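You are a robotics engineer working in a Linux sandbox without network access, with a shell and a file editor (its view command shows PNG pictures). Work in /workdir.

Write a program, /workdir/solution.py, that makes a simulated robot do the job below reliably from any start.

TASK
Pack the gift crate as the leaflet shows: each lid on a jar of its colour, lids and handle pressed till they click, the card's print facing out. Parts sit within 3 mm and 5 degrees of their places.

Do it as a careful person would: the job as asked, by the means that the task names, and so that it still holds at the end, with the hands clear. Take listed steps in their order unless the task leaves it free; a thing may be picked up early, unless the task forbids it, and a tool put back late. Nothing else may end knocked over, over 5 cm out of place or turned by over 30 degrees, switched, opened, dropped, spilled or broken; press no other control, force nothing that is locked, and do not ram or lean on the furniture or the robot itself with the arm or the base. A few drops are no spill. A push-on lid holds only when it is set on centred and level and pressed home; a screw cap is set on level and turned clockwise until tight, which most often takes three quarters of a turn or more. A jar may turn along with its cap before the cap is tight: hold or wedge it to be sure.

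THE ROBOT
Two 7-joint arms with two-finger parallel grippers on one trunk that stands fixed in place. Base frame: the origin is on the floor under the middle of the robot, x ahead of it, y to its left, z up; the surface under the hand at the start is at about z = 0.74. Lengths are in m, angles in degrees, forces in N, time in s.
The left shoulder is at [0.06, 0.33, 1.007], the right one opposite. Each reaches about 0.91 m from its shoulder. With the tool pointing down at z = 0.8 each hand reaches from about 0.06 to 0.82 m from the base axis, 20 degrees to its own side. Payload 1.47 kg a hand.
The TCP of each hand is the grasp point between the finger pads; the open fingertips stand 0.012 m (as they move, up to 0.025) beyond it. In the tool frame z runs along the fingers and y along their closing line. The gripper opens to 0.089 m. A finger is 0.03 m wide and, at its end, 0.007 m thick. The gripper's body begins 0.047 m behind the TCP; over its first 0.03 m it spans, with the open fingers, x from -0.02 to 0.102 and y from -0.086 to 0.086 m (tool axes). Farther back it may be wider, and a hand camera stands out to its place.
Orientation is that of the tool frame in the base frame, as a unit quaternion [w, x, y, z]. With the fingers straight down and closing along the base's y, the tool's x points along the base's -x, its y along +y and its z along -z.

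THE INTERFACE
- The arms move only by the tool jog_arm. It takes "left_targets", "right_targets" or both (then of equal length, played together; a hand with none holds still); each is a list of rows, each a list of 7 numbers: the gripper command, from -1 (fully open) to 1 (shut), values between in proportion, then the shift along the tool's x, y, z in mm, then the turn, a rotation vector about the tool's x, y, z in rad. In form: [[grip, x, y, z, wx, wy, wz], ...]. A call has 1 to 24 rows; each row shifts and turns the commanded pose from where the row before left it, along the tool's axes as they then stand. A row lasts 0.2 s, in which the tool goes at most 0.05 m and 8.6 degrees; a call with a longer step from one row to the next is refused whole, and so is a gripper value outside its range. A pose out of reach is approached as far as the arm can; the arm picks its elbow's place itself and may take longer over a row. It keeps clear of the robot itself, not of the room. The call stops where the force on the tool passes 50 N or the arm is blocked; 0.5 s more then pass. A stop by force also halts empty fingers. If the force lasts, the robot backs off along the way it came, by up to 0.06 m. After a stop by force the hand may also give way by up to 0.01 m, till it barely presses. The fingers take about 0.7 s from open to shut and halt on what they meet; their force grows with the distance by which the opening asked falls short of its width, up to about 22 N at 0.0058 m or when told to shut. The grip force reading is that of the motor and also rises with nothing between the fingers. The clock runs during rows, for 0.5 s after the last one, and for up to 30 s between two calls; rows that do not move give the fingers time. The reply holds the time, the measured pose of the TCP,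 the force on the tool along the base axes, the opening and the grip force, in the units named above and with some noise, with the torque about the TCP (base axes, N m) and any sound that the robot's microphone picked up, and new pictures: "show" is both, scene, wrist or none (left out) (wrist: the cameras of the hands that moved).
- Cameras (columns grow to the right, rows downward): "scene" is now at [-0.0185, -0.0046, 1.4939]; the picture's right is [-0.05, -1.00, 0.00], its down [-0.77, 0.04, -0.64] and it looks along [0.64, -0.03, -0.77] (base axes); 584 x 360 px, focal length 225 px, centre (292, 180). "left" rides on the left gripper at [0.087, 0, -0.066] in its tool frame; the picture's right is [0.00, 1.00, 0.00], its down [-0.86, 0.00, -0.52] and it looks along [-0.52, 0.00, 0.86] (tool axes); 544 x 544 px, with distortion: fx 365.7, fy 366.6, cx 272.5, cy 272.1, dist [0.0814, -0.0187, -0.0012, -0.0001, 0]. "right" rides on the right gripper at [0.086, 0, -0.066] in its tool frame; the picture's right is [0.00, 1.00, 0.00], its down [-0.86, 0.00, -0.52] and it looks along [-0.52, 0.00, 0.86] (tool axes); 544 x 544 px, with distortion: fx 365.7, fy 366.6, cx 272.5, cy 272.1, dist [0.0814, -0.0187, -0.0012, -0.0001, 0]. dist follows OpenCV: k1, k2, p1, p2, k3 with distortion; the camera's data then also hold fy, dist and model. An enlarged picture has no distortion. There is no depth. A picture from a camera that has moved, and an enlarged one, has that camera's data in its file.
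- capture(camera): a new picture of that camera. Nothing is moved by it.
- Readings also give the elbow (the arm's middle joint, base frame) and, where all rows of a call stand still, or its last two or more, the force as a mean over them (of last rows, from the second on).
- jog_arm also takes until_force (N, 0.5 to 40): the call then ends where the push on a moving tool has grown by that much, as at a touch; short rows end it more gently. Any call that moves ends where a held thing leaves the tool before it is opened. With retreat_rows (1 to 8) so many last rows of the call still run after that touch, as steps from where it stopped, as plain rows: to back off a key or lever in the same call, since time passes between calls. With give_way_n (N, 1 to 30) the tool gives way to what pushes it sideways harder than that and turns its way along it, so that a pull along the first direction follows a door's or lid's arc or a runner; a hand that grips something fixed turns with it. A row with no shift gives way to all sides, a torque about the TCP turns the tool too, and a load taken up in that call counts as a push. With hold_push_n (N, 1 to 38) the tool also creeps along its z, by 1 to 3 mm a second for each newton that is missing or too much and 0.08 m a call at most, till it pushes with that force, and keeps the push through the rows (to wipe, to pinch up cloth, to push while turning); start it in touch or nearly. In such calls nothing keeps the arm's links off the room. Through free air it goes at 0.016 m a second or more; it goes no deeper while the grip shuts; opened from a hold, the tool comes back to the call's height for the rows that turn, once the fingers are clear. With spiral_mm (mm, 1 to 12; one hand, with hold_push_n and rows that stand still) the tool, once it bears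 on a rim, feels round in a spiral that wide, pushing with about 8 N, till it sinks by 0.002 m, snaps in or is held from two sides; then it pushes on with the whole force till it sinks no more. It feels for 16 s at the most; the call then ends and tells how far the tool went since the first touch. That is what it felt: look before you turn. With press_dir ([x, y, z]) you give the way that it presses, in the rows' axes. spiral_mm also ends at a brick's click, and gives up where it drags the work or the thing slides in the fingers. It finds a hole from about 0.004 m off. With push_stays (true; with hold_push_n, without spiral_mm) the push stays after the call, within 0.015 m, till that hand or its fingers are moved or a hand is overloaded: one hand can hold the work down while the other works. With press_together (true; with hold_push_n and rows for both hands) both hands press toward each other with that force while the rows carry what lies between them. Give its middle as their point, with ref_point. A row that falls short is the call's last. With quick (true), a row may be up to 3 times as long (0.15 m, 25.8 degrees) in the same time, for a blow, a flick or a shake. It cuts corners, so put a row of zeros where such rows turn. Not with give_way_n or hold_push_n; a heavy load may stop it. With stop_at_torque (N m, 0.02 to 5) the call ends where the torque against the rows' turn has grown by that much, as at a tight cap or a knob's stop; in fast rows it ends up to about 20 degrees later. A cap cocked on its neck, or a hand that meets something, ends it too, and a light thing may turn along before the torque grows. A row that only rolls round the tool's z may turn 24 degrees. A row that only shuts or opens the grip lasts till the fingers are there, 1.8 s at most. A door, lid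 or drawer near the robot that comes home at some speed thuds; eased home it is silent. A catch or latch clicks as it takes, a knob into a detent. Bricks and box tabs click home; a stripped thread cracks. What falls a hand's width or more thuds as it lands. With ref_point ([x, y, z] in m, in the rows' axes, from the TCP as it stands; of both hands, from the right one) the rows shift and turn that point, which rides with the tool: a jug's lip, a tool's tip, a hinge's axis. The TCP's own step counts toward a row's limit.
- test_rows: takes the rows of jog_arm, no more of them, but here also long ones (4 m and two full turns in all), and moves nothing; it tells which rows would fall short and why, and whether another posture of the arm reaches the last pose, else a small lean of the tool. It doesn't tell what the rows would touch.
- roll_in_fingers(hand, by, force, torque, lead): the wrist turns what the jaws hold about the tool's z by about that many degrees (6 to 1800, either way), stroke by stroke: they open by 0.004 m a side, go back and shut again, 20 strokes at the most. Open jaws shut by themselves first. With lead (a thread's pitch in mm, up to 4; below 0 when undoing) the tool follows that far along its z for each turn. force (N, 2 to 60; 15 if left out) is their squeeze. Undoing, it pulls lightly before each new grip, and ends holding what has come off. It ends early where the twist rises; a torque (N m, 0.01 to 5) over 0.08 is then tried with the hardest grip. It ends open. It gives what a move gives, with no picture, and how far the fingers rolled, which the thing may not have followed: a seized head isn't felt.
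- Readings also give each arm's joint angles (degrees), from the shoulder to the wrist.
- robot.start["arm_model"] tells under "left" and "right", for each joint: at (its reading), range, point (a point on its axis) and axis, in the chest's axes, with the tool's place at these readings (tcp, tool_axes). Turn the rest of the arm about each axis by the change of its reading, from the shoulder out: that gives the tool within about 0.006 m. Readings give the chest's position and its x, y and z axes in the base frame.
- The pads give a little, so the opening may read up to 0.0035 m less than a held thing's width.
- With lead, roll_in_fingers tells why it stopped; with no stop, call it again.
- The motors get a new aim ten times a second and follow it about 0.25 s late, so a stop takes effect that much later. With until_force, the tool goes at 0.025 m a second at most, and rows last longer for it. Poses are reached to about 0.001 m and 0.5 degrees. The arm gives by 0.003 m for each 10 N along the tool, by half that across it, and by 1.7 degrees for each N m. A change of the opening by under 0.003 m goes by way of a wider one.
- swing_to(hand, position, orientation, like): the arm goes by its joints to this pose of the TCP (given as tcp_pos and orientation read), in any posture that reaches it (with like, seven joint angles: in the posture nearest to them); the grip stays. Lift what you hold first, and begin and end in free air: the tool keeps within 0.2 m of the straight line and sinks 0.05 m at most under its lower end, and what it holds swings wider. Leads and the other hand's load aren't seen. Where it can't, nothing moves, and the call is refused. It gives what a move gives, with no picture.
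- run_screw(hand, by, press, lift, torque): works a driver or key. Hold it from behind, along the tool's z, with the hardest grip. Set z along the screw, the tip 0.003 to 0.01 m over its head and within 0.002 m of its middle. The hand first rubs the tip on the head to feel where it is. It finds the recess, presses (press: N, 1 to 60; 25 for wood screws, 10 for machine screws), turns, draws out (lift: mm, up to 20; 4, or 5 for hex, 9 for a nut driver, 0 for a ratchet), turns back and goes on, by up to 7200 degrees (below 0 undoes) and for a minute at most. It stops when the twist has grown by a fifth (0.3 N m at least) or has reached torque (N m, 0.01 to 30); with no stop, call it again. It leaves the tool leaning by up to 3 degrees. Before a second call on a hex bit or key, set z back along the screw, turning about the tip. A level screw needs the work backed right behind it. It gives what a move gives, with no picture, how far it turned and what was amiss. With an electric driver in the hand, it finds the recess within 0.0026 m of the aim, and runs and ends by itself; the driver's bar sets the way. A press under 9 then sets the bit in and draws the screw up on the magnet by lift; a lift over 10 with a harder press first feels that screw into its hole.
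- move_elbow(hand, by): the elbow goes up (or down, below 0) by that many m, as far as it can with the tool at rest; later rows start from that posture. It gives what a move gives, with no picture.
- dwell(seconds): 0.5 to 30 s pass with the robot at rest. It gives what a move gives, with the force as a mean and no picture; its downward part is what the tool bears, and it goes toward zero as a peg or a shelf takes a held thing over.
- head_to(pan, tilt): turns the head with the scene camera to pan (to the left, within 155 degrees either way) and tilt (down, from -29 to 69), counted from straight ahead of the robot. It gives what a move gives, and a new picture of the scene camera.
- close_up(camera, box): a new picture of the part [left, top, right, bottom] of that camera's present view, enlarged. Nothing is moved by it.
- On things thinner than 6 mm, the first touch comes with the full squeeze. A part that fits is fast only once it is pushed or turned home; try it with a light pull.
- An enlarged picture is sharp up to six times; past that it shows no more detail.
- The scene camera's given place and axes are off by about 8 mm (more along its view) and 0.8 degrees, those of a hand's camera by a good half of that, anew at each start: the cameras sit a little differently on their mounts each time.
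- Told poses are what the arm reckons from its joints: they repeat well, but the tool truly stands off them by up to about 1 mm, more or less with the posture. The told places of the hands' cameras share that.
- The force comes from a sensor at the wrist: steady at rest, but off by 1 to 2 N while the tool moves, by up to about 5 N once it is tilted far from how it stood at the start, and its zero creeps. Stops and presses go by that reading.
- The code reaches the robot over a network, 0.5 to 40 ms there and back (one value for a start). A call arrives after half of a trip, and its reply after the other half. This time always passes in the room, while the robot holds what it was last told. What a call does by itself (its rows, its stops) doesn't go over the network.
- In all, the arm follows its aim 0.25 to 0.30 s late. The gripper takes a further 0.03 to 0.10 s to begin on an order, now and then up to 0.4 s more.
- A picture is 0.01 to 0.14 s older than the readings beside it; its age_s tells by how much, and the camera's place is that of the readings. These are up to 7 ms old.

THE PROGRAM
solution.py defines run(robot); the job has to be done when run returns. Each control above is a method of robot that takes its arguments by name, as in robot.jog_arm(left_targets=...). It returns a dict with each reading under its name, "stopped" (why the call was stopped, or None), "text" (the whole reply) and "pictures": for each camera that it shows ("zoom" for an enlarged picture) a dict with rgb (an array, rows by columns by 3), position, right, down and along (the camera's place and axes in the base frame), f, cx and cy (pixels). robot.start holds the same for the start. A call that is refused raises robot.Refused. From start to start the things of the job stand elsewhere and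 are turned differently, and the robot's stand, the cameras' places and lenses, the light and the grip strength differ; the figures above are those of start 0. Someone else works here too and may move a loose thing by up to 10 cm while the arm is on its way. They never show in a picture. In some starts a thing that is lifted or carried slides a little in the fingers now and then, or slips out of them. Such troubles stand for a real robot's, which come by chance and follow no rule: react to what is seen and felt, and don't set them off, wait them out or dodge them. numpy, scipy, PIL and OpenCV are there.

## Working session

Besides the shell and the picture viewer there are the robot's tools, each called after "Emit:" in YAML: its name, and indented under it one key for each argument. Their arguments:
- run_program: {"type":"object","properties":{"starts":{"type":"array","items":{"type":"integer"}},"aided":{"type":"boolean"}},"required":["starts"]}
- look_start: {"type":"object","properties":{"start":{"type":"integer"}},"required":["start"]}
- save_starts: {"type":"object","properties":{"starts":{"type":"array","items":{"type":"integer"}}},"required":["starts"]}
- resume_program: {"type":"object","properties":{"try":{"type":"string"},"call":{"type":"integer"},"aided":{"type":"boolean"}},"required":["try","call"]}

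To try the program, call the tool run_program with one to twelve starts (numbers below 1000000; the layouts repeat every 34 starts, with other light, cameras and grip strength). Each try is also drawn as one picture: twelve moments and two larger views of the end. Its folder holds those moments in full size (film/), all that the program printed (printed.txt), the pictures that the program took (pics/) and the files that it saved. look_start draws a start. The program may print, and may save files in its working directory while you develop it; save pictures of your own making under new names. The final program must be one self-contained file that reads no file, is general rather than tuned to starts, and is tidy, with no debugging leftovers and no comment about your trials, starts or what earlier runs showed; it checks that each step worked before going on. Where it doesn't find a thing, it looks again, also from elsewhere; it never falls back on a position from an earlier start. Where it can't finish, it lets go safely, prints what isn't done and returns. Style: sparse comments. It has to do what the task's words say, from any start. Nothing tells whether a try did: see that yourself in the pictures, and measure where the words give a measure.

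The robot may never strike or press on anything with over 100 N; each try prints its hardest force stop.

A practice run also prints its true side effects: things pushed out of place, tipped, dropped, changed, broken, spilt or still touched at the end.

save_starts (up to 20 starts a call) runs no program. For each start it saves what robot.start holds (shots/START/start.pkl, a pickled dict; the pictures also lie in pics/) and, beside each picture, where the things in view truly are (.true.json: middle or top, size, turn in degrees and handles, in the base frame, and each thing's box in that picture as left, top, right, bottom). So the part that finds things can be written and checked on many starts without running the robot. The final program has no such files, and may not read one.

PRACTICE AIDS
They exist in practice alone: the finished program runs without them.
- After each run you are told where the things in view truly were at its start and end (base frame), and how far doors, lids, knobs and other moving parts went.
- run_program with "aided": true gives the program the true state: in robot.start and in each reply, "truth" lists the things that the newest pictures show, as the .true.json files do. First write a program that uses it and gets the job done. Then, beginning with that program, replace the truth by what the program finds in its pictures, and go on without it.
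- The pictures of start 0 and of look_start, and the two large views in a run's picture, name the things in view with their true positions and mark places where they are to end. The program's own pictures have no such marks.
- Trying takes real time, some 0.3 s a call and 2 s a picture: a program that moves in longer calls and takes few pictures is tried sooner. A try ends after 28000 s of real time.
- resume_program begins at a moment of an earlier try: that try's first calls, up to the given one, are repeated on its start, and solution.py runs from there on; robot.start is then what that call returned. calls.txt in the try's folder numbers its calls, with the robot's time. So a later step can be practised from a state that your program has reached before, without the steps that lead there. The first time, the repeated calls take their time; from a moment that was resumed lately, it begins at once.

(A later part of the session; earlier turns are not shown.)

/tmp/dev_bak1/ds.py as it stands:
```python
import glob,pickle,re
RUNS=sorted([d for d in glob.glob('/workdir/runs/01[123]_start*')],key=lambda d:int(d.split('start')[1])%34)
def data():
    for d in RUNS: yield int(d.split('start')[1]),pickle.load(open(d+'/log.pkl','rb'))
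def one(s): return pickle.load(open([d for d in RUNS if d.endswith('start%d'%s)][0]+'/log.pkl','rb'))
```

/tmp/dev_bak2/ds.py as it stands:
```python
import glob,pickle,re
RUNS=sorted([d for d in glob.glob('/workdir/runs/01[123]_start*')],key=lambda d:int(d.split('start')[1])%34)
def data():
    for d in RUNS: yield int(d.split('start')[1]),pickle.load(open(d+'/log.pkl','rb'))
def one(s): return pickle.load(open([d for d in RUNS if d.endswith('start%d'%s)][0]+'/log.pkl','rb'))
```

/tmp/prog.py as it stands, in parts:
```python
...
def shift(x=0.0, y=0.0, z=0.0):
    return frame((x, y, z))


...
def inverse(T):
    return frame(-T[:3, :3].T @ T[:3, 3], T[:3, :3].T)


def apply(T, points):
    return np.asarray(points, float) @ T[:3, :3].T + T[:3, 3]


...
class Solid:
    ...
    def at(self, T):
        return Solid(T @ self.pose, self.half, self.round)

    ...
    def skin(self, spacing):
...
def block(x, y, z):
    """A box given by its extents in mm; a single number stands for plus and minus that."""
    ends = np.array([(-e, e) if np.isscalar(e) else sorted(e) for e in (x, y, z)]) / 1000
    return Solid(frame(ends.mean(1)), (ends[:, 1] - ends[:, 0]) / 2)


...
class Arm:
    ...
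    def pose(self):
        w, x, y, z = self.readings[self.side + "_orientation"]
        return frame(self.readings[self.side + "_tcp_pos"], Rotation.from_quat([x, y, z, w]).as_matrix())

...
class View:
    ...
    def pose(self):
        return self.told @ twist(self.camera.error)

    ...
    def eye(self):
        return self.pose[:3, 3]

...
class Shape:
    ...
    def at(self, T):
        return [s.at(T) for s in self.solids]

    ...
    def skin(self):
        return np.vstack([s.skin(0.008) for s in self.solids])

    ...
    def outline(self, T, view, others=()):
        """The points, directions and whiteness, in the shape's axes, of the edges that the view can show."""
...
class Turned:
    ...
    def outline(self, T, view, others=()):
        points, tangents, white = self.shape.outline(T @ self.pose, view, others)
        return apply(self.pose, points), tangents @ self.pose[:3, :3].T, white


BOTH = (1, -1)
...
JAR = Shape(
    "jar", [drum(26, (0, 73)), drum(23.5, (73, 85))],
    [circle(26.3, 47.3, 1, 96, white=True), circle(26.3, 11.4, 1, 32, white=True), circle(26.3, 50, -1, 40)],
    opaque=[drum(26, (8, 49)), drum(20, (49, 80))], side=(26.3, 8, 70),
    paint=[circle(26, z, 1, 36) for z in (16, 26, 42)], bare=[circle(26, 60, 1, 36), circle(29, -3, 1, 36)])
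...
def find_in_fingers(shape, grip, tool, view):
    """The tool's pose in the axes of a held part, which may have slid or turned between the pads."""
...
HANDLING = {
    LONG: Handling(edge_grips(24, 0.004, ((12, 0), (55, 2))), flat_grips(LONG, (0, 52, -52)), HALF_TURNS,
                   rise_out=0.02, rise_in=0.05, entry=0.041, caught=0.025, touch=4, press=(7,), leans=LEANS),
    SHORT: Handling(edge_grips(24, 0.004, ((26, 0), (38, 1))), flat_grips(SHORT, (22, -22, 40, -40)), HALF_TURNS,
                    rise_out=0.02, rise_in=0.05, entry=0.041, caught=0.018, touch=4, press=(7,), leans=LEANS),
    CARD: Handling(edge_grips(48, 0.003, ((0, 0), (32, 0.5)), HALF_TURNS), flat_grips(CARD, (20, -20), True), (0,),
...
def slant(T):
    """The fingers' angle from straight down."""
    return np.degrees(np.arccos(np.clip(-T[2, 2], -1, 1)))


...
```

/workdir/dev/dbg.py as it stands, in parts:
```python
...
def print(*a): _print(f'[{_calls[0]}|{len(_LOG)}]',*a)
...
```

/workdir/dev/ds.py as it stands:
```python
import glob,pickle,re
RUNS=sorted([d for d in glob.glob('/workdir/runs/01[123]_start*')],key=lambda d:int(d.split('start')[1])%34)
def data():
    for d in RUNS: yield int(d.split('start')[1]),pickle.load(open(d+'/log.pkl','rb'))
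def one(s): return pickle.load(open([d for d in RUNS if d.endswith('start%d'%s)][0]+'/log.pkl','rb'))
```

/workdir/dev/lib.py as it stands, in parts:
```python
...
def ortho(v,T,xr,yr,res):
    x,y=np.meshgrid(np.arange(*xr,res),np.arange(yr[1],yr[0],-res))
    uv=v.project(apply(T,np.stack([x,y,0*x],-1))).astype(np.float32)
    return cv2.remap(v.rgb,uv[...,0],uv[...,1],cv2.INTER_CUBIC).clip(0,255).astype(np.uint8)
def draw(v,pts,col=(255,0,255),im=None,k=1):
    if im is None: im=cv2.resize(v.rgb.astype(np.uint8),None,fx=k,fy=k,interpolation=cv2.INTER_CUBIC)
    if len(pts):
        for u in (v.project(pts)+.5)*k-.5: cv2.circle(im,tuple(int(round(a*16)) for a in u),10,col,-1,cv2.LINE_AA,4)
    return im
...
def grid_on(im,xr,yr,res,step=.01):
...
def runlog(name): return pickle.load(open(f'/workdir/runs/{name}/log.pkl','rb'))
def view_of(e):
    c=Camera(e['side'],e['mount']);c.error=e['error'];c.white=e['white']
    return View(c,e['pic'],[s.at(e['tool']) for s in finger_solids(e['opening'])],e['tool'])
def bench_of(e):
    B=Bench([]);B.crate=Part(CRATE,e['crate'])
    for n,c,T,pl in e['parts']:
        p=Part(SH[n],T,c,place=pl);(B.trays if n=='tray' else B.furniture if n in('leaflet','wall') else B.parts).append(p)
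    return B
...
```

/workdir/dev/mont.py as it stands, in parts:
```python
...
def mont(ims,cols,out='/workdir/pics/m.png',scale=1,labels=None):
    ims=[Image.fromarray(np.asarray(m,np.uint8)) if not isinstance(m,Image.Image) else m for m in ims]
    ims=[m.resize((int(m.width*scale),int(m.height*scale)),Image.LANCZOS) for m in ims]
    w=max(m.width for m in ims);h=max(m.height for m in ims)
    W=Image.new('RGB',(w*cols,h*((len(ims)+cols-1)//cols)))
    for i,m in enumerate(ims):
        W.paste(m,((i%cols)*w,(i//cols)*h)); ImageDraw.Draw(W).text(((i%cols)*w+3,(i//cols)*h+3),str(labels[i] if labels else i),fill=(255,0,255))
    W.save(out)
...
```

View /workdir/pics/m.png

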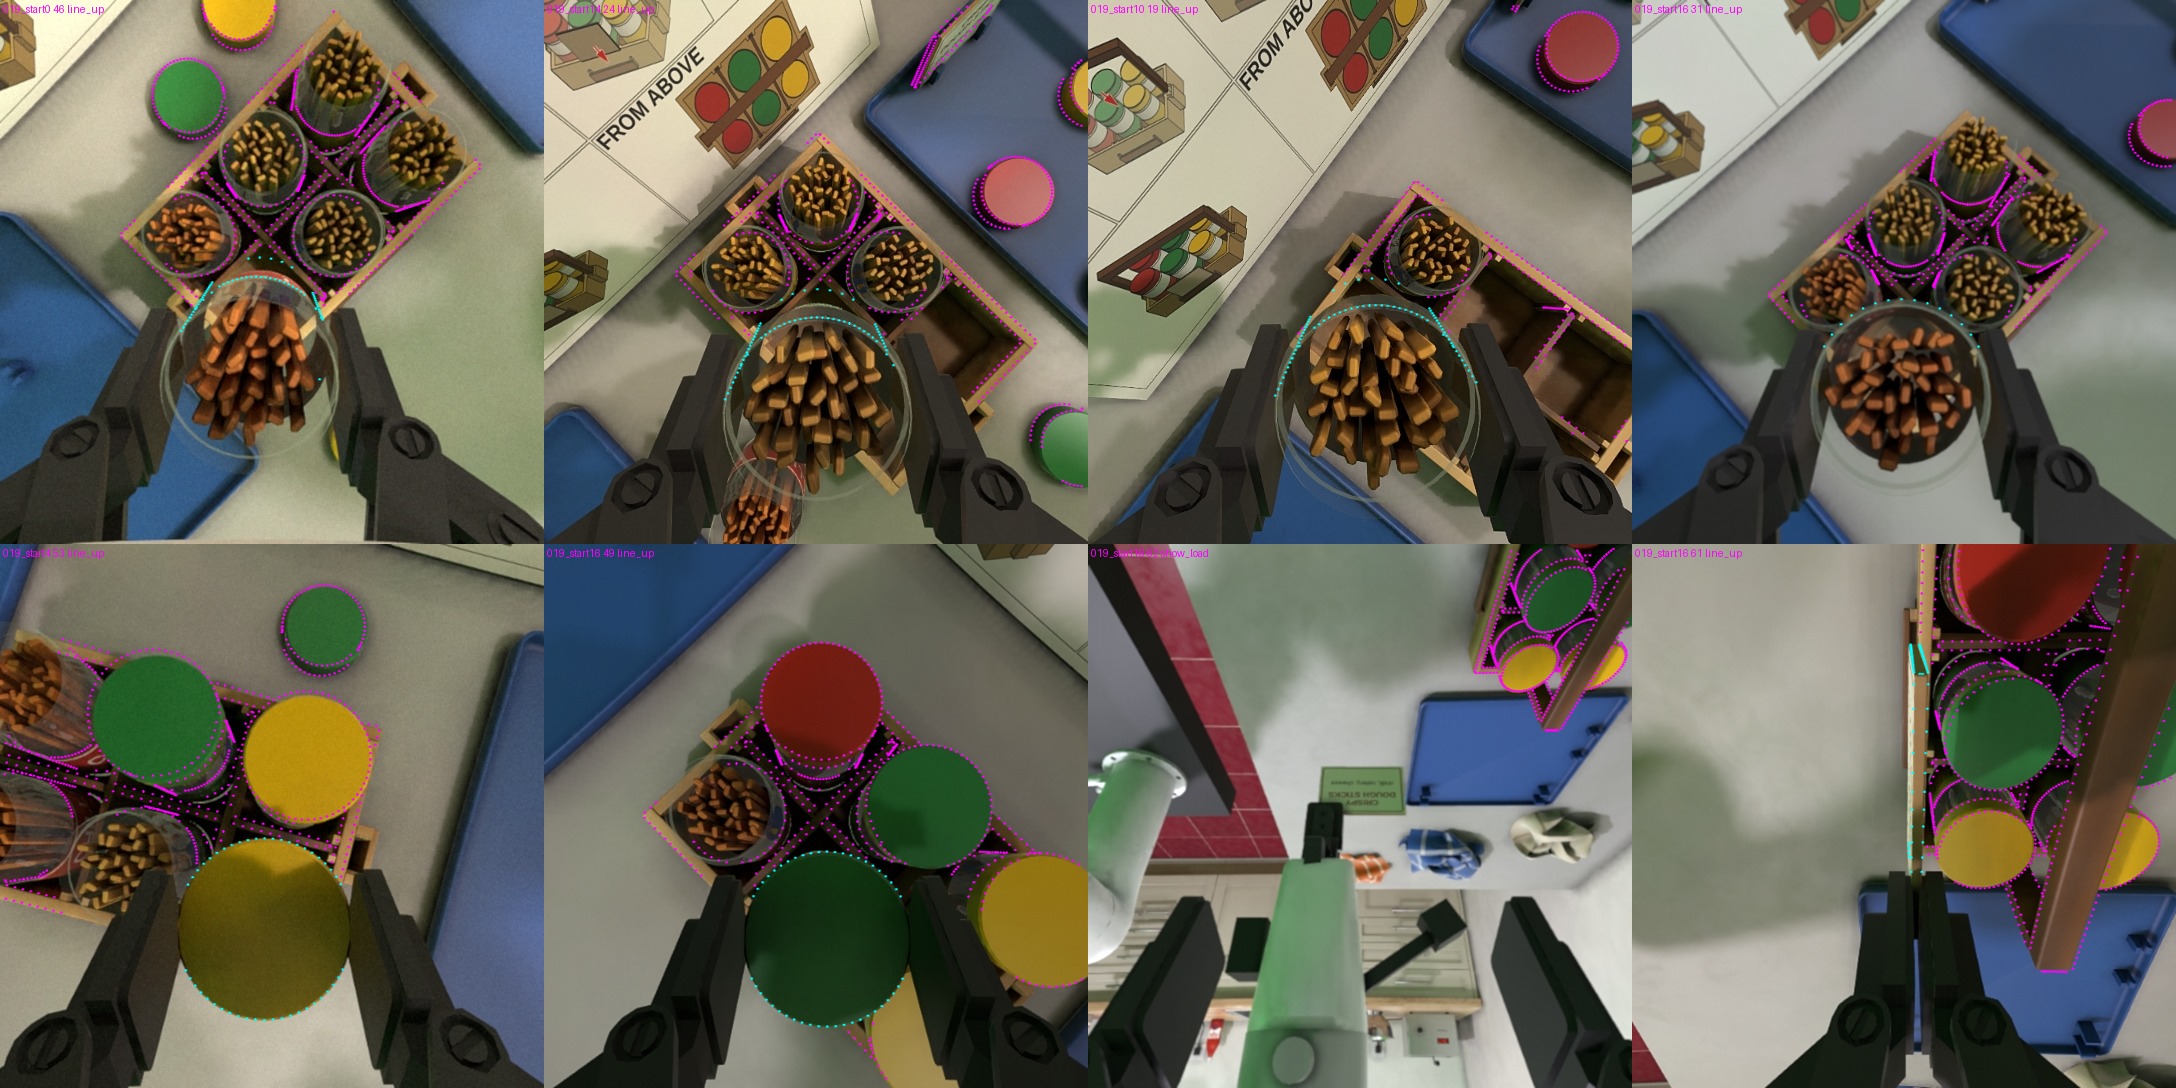

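```bash
cd /workdir/dev; cat > t14.py <<'E'
from lib import *
R=[]
for n in sys.argv[1:]:
  L=runlog(n);prev=None
  for i,e in enumerate(L):
    if e['load'] and e['load'][0]=='jar' and L[i-1]['tag']=='fetch':
        v=view_of(e);T=e['tool']@e['grasp'];h=[[0,0,.0425]]
        t=min(e['truth'],key=lambda t:np.linalg.norm(np.array(t['centre'])-apply(T,h)[0]),default=None)
        g=min(HANDLING[JAR].grips,key=lambda g:abs(slant(g.pose)-slant(e['tool']))+(np.sign(g.pose[0,2])!=np.sign(inverse(e['grasp'])[0,2]))*3)
        T0=e['tool']@inverse(g.pose);n0=len(JAR.outline(T0,v)[0]);p,share=find_in_fingers(JAR,g.pose,e['tool'],v);M=e['tool']@inverse(p)
        f=lambda T:((np.array(t['centre'])-apply(T,h)[0])@e['tool'][:3,:3]*1000).round(1)
        R.append((round(np.degrees(np.arcsin(g.pose[0,2]))),n,i,n0,len(JAR.outline(M,v)[0]),round(share,2),f(T0),f(M),t['tilt'],round(np.degrees(np.arccos(M[2,2])),1)))
for r in sorted(R,key=lambda r:r[0]): print(*r)
E
python t14.py 019_start0 019_start1 019_start4 019_start10 019_start11 019_start12 019_start14 019_start16
```

```text
-42 019_start16 31 17 15 0.93 [ 0.  -0.1 -0.4] [-9.9  0.  14.2] 0 0.6
-35 019_start10 19 15 15 0.93 [ 0.6 -0.   0.3] [-10.7  -0.1  17.2] 0 0.2
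-35 019_start14 24 15 66 0.76 [-0.2 -2.1 -0.2] [-3.9 -2.2  8.1] 0 15.5
-28 019_start0 46 16 66 0.7 [0.5 0.5 0.9] [ 1.6  0.2 -4. ] 0 9.9
-21 019_start16 29 72 73 0.88 [ 1.1 -0.8  0.2] [ 0.4 -0.7 -0.8] 0 1.0
-14 019_start1 27 75 70 0.93 [-0.1 -0.3  0.2] [ 0.9 -0.3 -0.8] 0 0.7
-14 019_start12 26 65 66 0.92 [ 1.2 -0.1  0.6] [ 1.  -0.1  0.1] 0 0.3
-14 019_start14 20 70 69 0.96 [-1.   1.1  0. ] [-1.1  1.1 -0.4] 1 0.5
-7 019_start0 37 64 71 0.96 [ 0.5  0.1 -0.3] [ 1.3 -0.1 -2.1] 1 0.4
-7 019_start0 44 63 64 0.94 [ 0.3  0.6 -0.1] [ 1.2  0.7 -1.9] 1 0.3
-7 019_start1 23 64 64 1.0 [0.6 0.  0.8] [ 0.  -0.   0.9] 0 0.5
-7 019_start10 17 66 66 0.97 [ 0.9 -0.1 -0.2] [ 0.3  0.  -0.4] 0 0.1
-7 019_start11 17 67 64 1.0 [0.3 0.8 0.5] [-0.2  0.5  0.4] 0 0.1
-7 019_start11 27 67 66 0.95 [0.8 0.5 0.2] [ 0.6  0.4 -0. ] 0 0.3
-7 019_start12 20 66 64 1.0 [ 0.4 -0.1  0.3] [0.2 0.2 0.6] 1 0.5
-7 019_start12 22 66 68 0.97 [0.7 0.8 0.2] [ 1.6  0.5 -3.7] 0 3.2
-7 019_start12 24 67 67 0.97 [-0.   0.2  0.1] [ 0.6  0.2 -0.6] 0 0.3
-7 019_start12 28 65 65 0.98 [ 1.5  0.2 -0.2] [ 1.2  0.1 -0.4] 0 0.2
-7 019_start14 18 72 65 0.92 [-0.2  1.3  1.1] [-0.2  1.3  0.6] 0 0.5
-7 019_start14 33 72 65 1.0 [ 1.9  1.1 -0. ] [ 1.9  1.2 -0.2] 0 0.2
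-7 019_start16 21 67 66 0.98 [0.9 0.1 0.1] [-0.2  0.   0.7] 0 0.2
-7 019_start16 23 66 65 0.92 [0.7 0.5 1. ] [0.3 0.3 0.7] 0 0.4
0 019_start0 25 69 70 0.96 [ 0.5  0.  -0.7] [ 0.7 -0.  -0.7] 0 0.3
0 019_start0 39 62 78 0.99 [-0.6 -0.1 10.4] [ 0.1 -0.  -1.1] 1 0.2
0 019_start0 42 66 66 0.97 [ 1.2 -0.2 -0.7] [ 1.1 -0.3 -1.7] 1 0.4
0 019_start0 53 66 64 1.0 [ 1.1  0.4 -0.2] [ 0.8  0.  -0.7] 0 0.2
0 019_start1 25 66 66 0.97 [ 0.6 -0.2  0. ] [ 0.2 -0.1  0.1] 0 0.3
0 019_start1 29 66 66 0.98 [ 0.2 -0.2 -0.1] [-0.  -0.2 -0.5] 0 0.3
0 019_start4 18 70 70 0.97 [ 0.2  0.5 -0.4] [ 0.2  0.5 -0.4] 0 0.1
0 019_start4 20 70 70 1.0 [ 0.5  0.7 -0.4] [ 0.5  0.8 -0.5] 0 0.4
0 019_start4 23 70 69 0.97 [ 0.3  0.1 -1.1] [ 0.1  0.2 -0.7] 1 0.4
0 019_start4 25 68 69 0.96 [-0.2  0.8 -0.1] [ 0.2  0.9 -0.5] 0 0.5
0 019_start4 27 68 69 0.97 [0.3 1.1 0.4] [ 0.7  1.2 -0.4] 0 0.2
0 019_start4 29 68 70 0.97 [-0.1  0.4  0.2] [ 0.3  0.3 -0.7] 1 0.4
0 019_start10 25 67 67 0.96 [ 1.1  0.3 -0.6] [ 1.   0.3 -1. ] 0 0.2
0 019_start10 27 68 68 0.99 [ 0.2 -0.1  0.1] [ 0.6 -0.1 -0.3] 0 0.1
0 019_start10 29 68 68 0.97 [ 0.1 -0.3  0.6] [ 0.4 -0.4  0. ] 0 0.3
0 019_start10 31 66 67 0.99 [-0.   0.2  0.8] [ 0.1  0.1 -0. ] 0 0.3
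0 019_start10 33 68 67 0.94 [ 0.5 -0.3  0.3] [ 1.2 -0.3 -1.1] 0 0.5
0 019_start11 19 66 65 0.94 [ 1.3 -1.3 -0.2] [ 0.6 -0.9  0.3] 0 0.3
0 019_start11 21 67 67 0.99 [ 0.3  0.4 -0.4] [ 0.3  0.4 -0.1] 0 0.3
0 019_start11 23 67 68 0.99 [ 0.8  0.8 -0.1] [ 0.3  0.9 -0.3] 0 0.3
0 019_start11 25 67 66 0.91 [ 0.9  0.2 -0.5] [ 0.3  0.3 -0.1] 0 0.4
0 019_start12 30 67 67 0.94 [ 1.7  0.4 -0.4] [ 1.   0.5 -0.6] 1 0.8
0 019_start14 22 66 66 0.91 [-0.4  1.8  0.6] [-0.6  1.6  0.6] 0 0.2
0 019_start14 29 66 67 0.98 [-1.1  0.4  0.8] [-0.5  0.5  0.4] 0 0.0
0 019_start14 31 66 66 0.97 [-0.2  1.1  1.1] [ 0.2  1.1 -0.1] 1 0.5
0 019_start16 25 67 68 0.99 [ 0.4  0.2 -0.1] [ 0.4  0.1 -0.8] 0 0.4
0 019_start16 27 67 66 0.98 [ 0.9 -0.2 -0.2] [ 0.8 -0.5 -0.6] 1 0.7
0 019_start16 36 67 68 0.97 [-0.2 -0.7  0.3] [ 0.7 -0.7 -0.2] 0 0.2
```

```bash
cd /workdir/dev; python - <<'E'
from lib import *
L=runlog('019_start16');ims=[]
# empty trays after the job, seen in show_load / look_at views
for n,i in (('019_start16',62),('019_start16',61),('019_start4',40),('019_start4',39),('019_start1',31),('019_start11',8),('019_start11',9),('019_start4',42)):
    e=runlog(n)[i];v=view_of(e);B=bench_of(e);print(n,i,e['tag'],v.eye.round(2))
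for n,i,k in (('019_start16',61,1),('019_start4',42,1),('019_start11',8,0),('019_start11',9,1)):
    e=runlog(n)[i];v=view_of(e);B=bench_of(e)
    xr,yr=(-.15,.15),(-.135,.135)
    ims.append(grid_on(ortho(v,B.trays[k].pose@shift(z=.004),xr,yr,.0004),xr,yr,.0004,.02));print(apply(inverse(B.trays[k].pose),v.eye))
mont(ims,2)
E
```

```text
019_start16 62 show_load [0.44 0.17 1.17]
019_start16 61 line_up [0.57 0.06 1.  ]
019_start4 40 fetch [ 0.53 -0.28  0.99]
019_start4 39 fetch [ 0.59 -0.21  0.9 ]
019_start1 31 look_at [ 0.83 -0.41  1.11]
019_start11 8 look_at [0.81 0.15 1.12]
019_start11 9 look_at [ 0.81 -0.29  1.11]
019_start4 42 look_at [ 0.8  -0.18  1.11]
[-0.0943  0.3447  0.2587]
[0.196  0.0638 0.3651]
[ 0.1966 -0.0741  0.3806]
[0.2019 0.0483 0.3661]
```

View /workdir/pics/m.png

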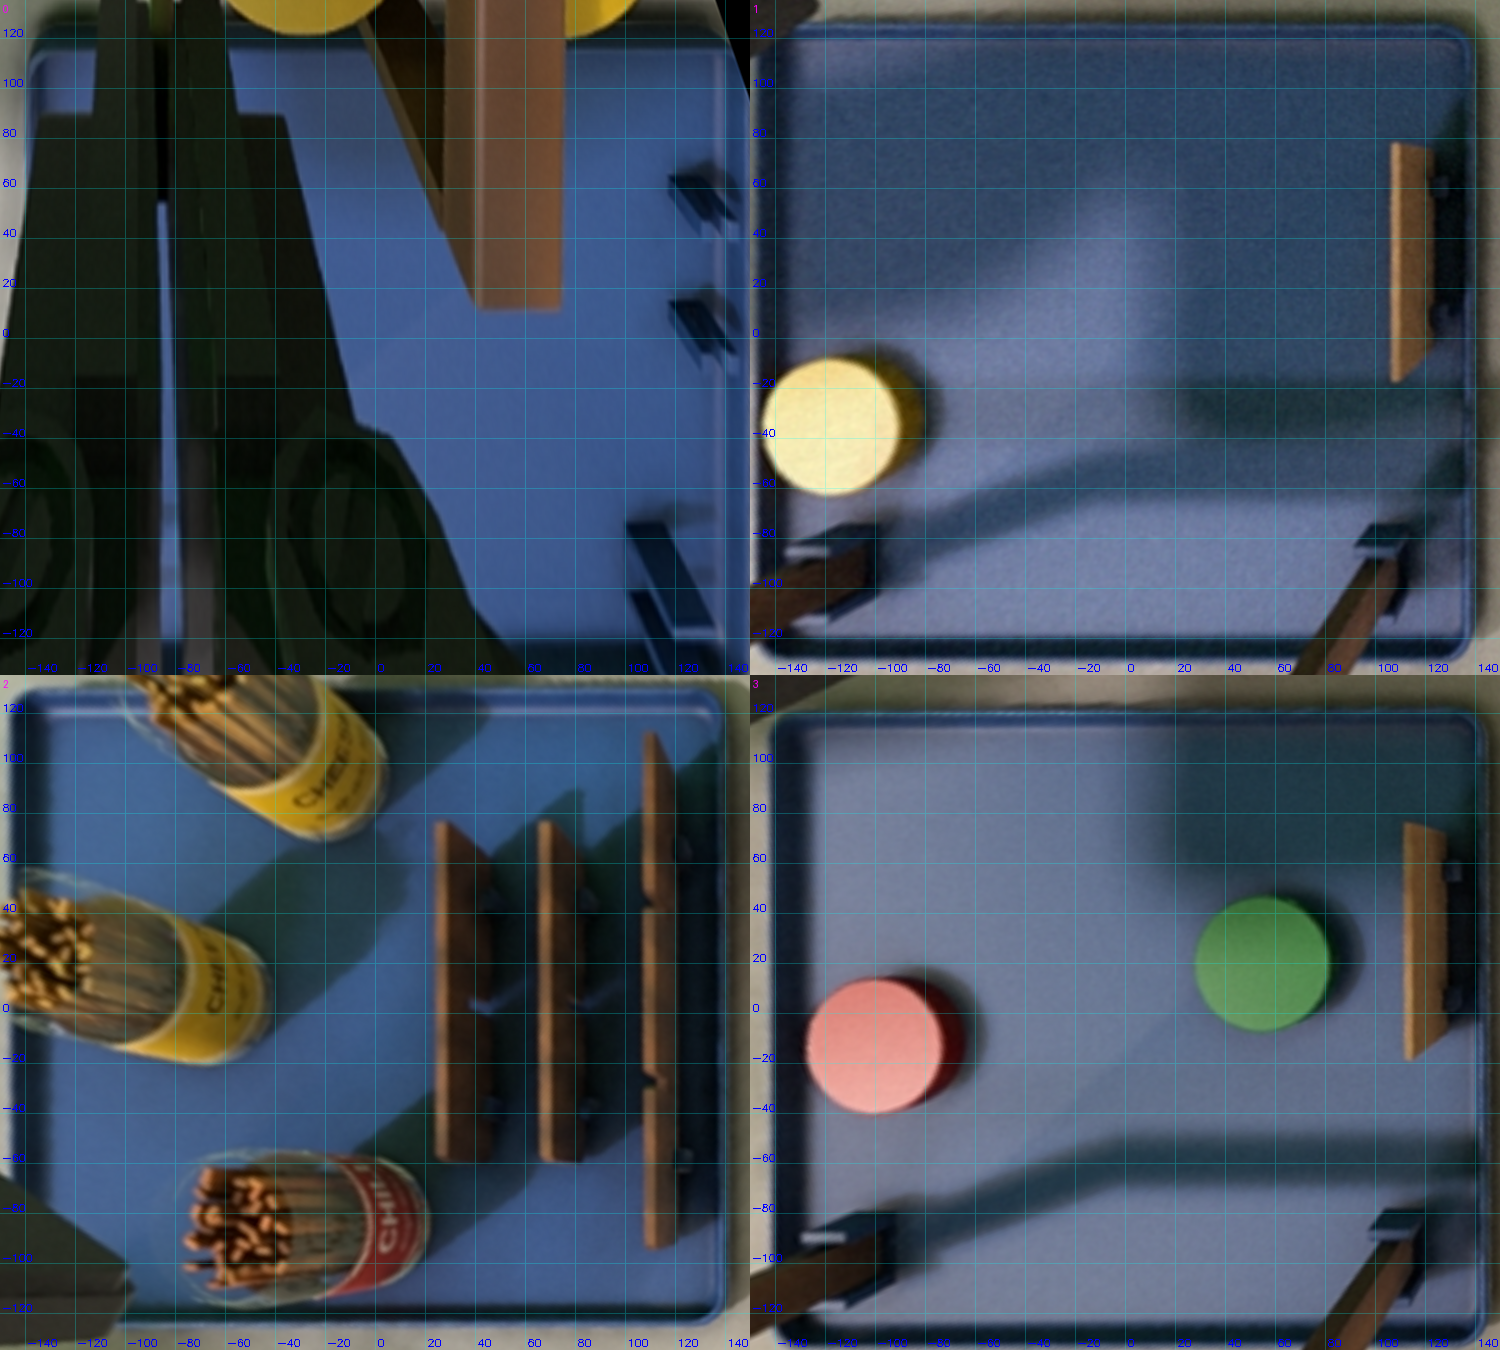

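```bash
cd /workdir/dev; python - <<'E'
from lib import *
L=runlog('019_start11');print([(i,e['tag'],e['load']) for i,e in enumerate(L[:18])])
ims=[]
for n,i in (('019_start11',14),('019_start11',16),('019_start11',18),('019_start11',20)):
    e=runlog(n)[i];v=view_of(e);B=bench_of(e);T=B.trays[0].pose
    pts=np.vstack([block((x-6,x+6),(y*k-4,y*k+4),(4,18)).at(T).skin(.05) for x,y in ((118,63),(81,42),(44,42)) for k in BOTH])
    ims.append(draw(v,pts,k=2))
mont(ims,2,scale=.8)
E
```

```text
[(0, 'look_at', None), (1, 'look_at', None), (2, 'look_at', None), (3, 'look_at', None), (4, 'look_at', None), (5, 'look_at', None), (6, 'look_at', None), (7, 'look_at', None), (8, 'look_at', None), (9, 'look_at', None), (10, 'fetch', None), (11, 'line_up', ('long divider', '')), (12, 'fetch', None), (13, 'line_up', ('short divider', '')), (14, 'fetch', None), (15, 'line_up', ('short divider', '')), (16, 'fetch', None), (17, 'line_up', ('jar', 'yellow'))]
```

View /workdir/pics/m.png

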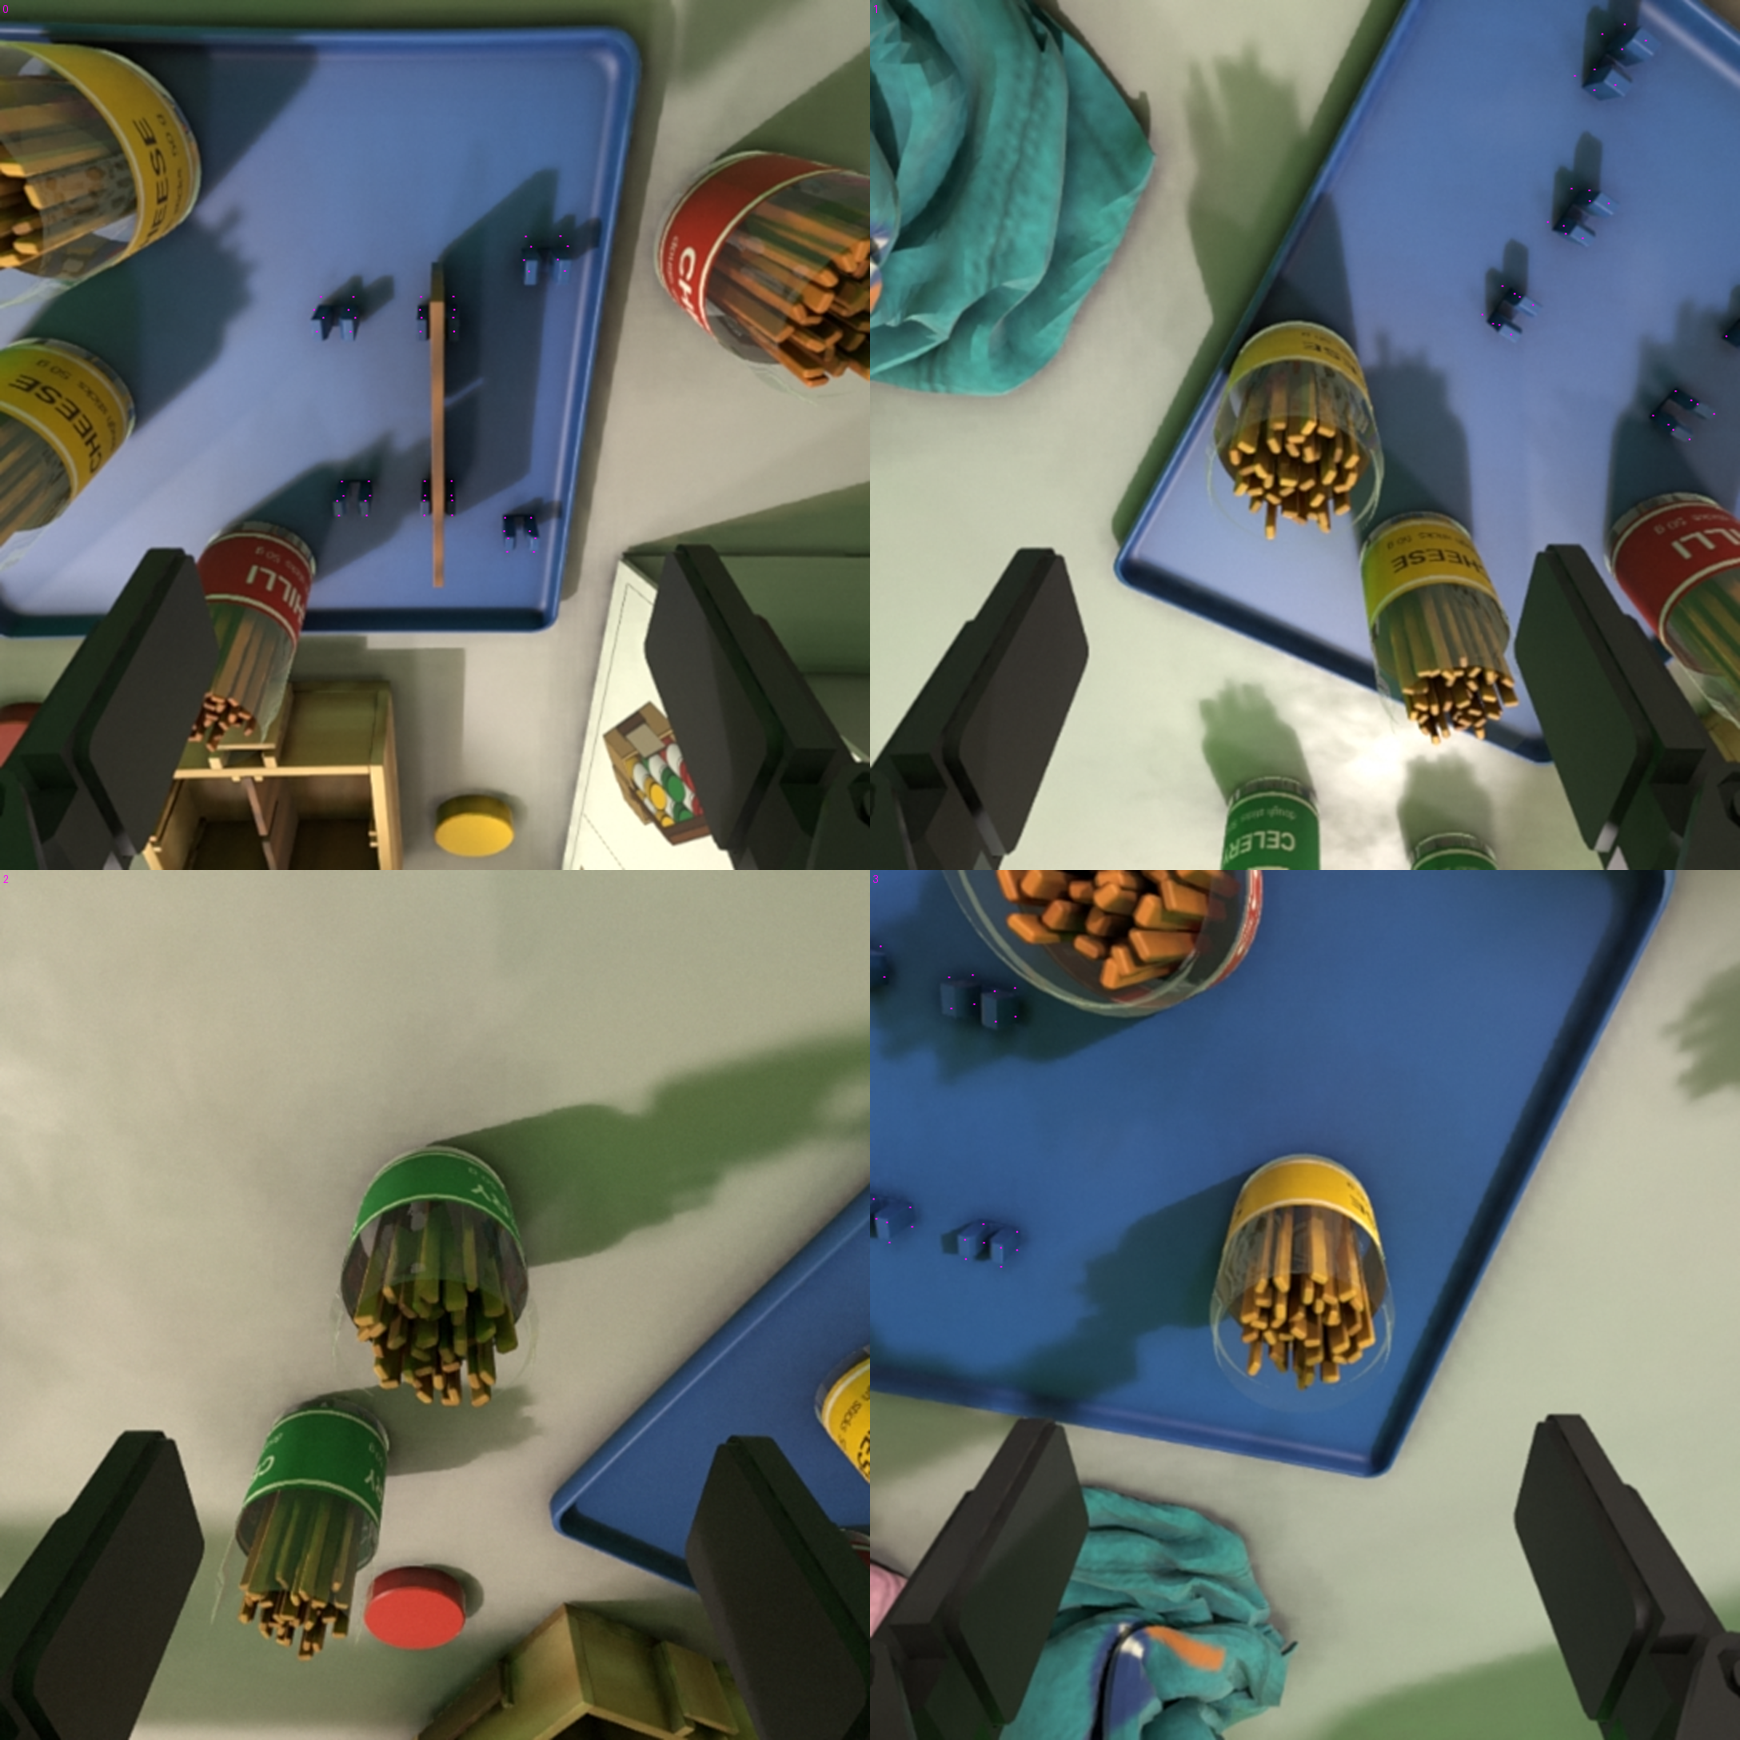

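```bash
cd /workdir; wc -l dev/*.py; cat dev/build.sh
```

```text
    53 dev/cal0.py
    40 dev/d1.py
    66 dev/dbg.py
     5 dev/ds.py
    22 dev/e1.py
    32 dev/e2.py
    39 dev/e3.py
    12 dev/e4.py
    28 dev/e5.py
    27 dev/e6.py
    30 dev/e7.py
    14 dev/e8.py
    92 dev/lib.py
    11 dev/m1.py
    21 dev/m2.py
    57 dev/mock.py
    14 dev/mont.py
    39 dev/off.py
    77 dev/p0_head.py
   119 dev/p1_model.py
   148 dev/p2_arm.py
   129 dev/p3_view.py
   166 dev/p4_shape.py
    99 dev/p5_fit.py
   135 dev/p6_find.py
   287 dev/p7_plan.py
   105 dev/p8_bench.py
   495 dev/p9_task.py
    15 dev/t1.py
    13 dev/t10.py
    23 dev/t11.py
    16 dev/t12.py
     8 dev/t13.py
    13 dev/t14.py
     7 dev/t2.py
    26 dev/t3.py
    31 dev/t4.py
    14 dev/t5.py
    13 dev/t6.py
    18 dev/t7.py
    21 dev/t8.py
    24 dev/t9.py
     5 dev/v.py
    53 dev/xlib.py
  2662 total
#!/bin/sh
cd /workdir/dev; cat p[0-9]_*.py > ../solution.py; [ "$1" = dbg ] && cat dbg.py >> ../solution.py; python -m py_compile ../solution.py && wc -l ../solution.py
```

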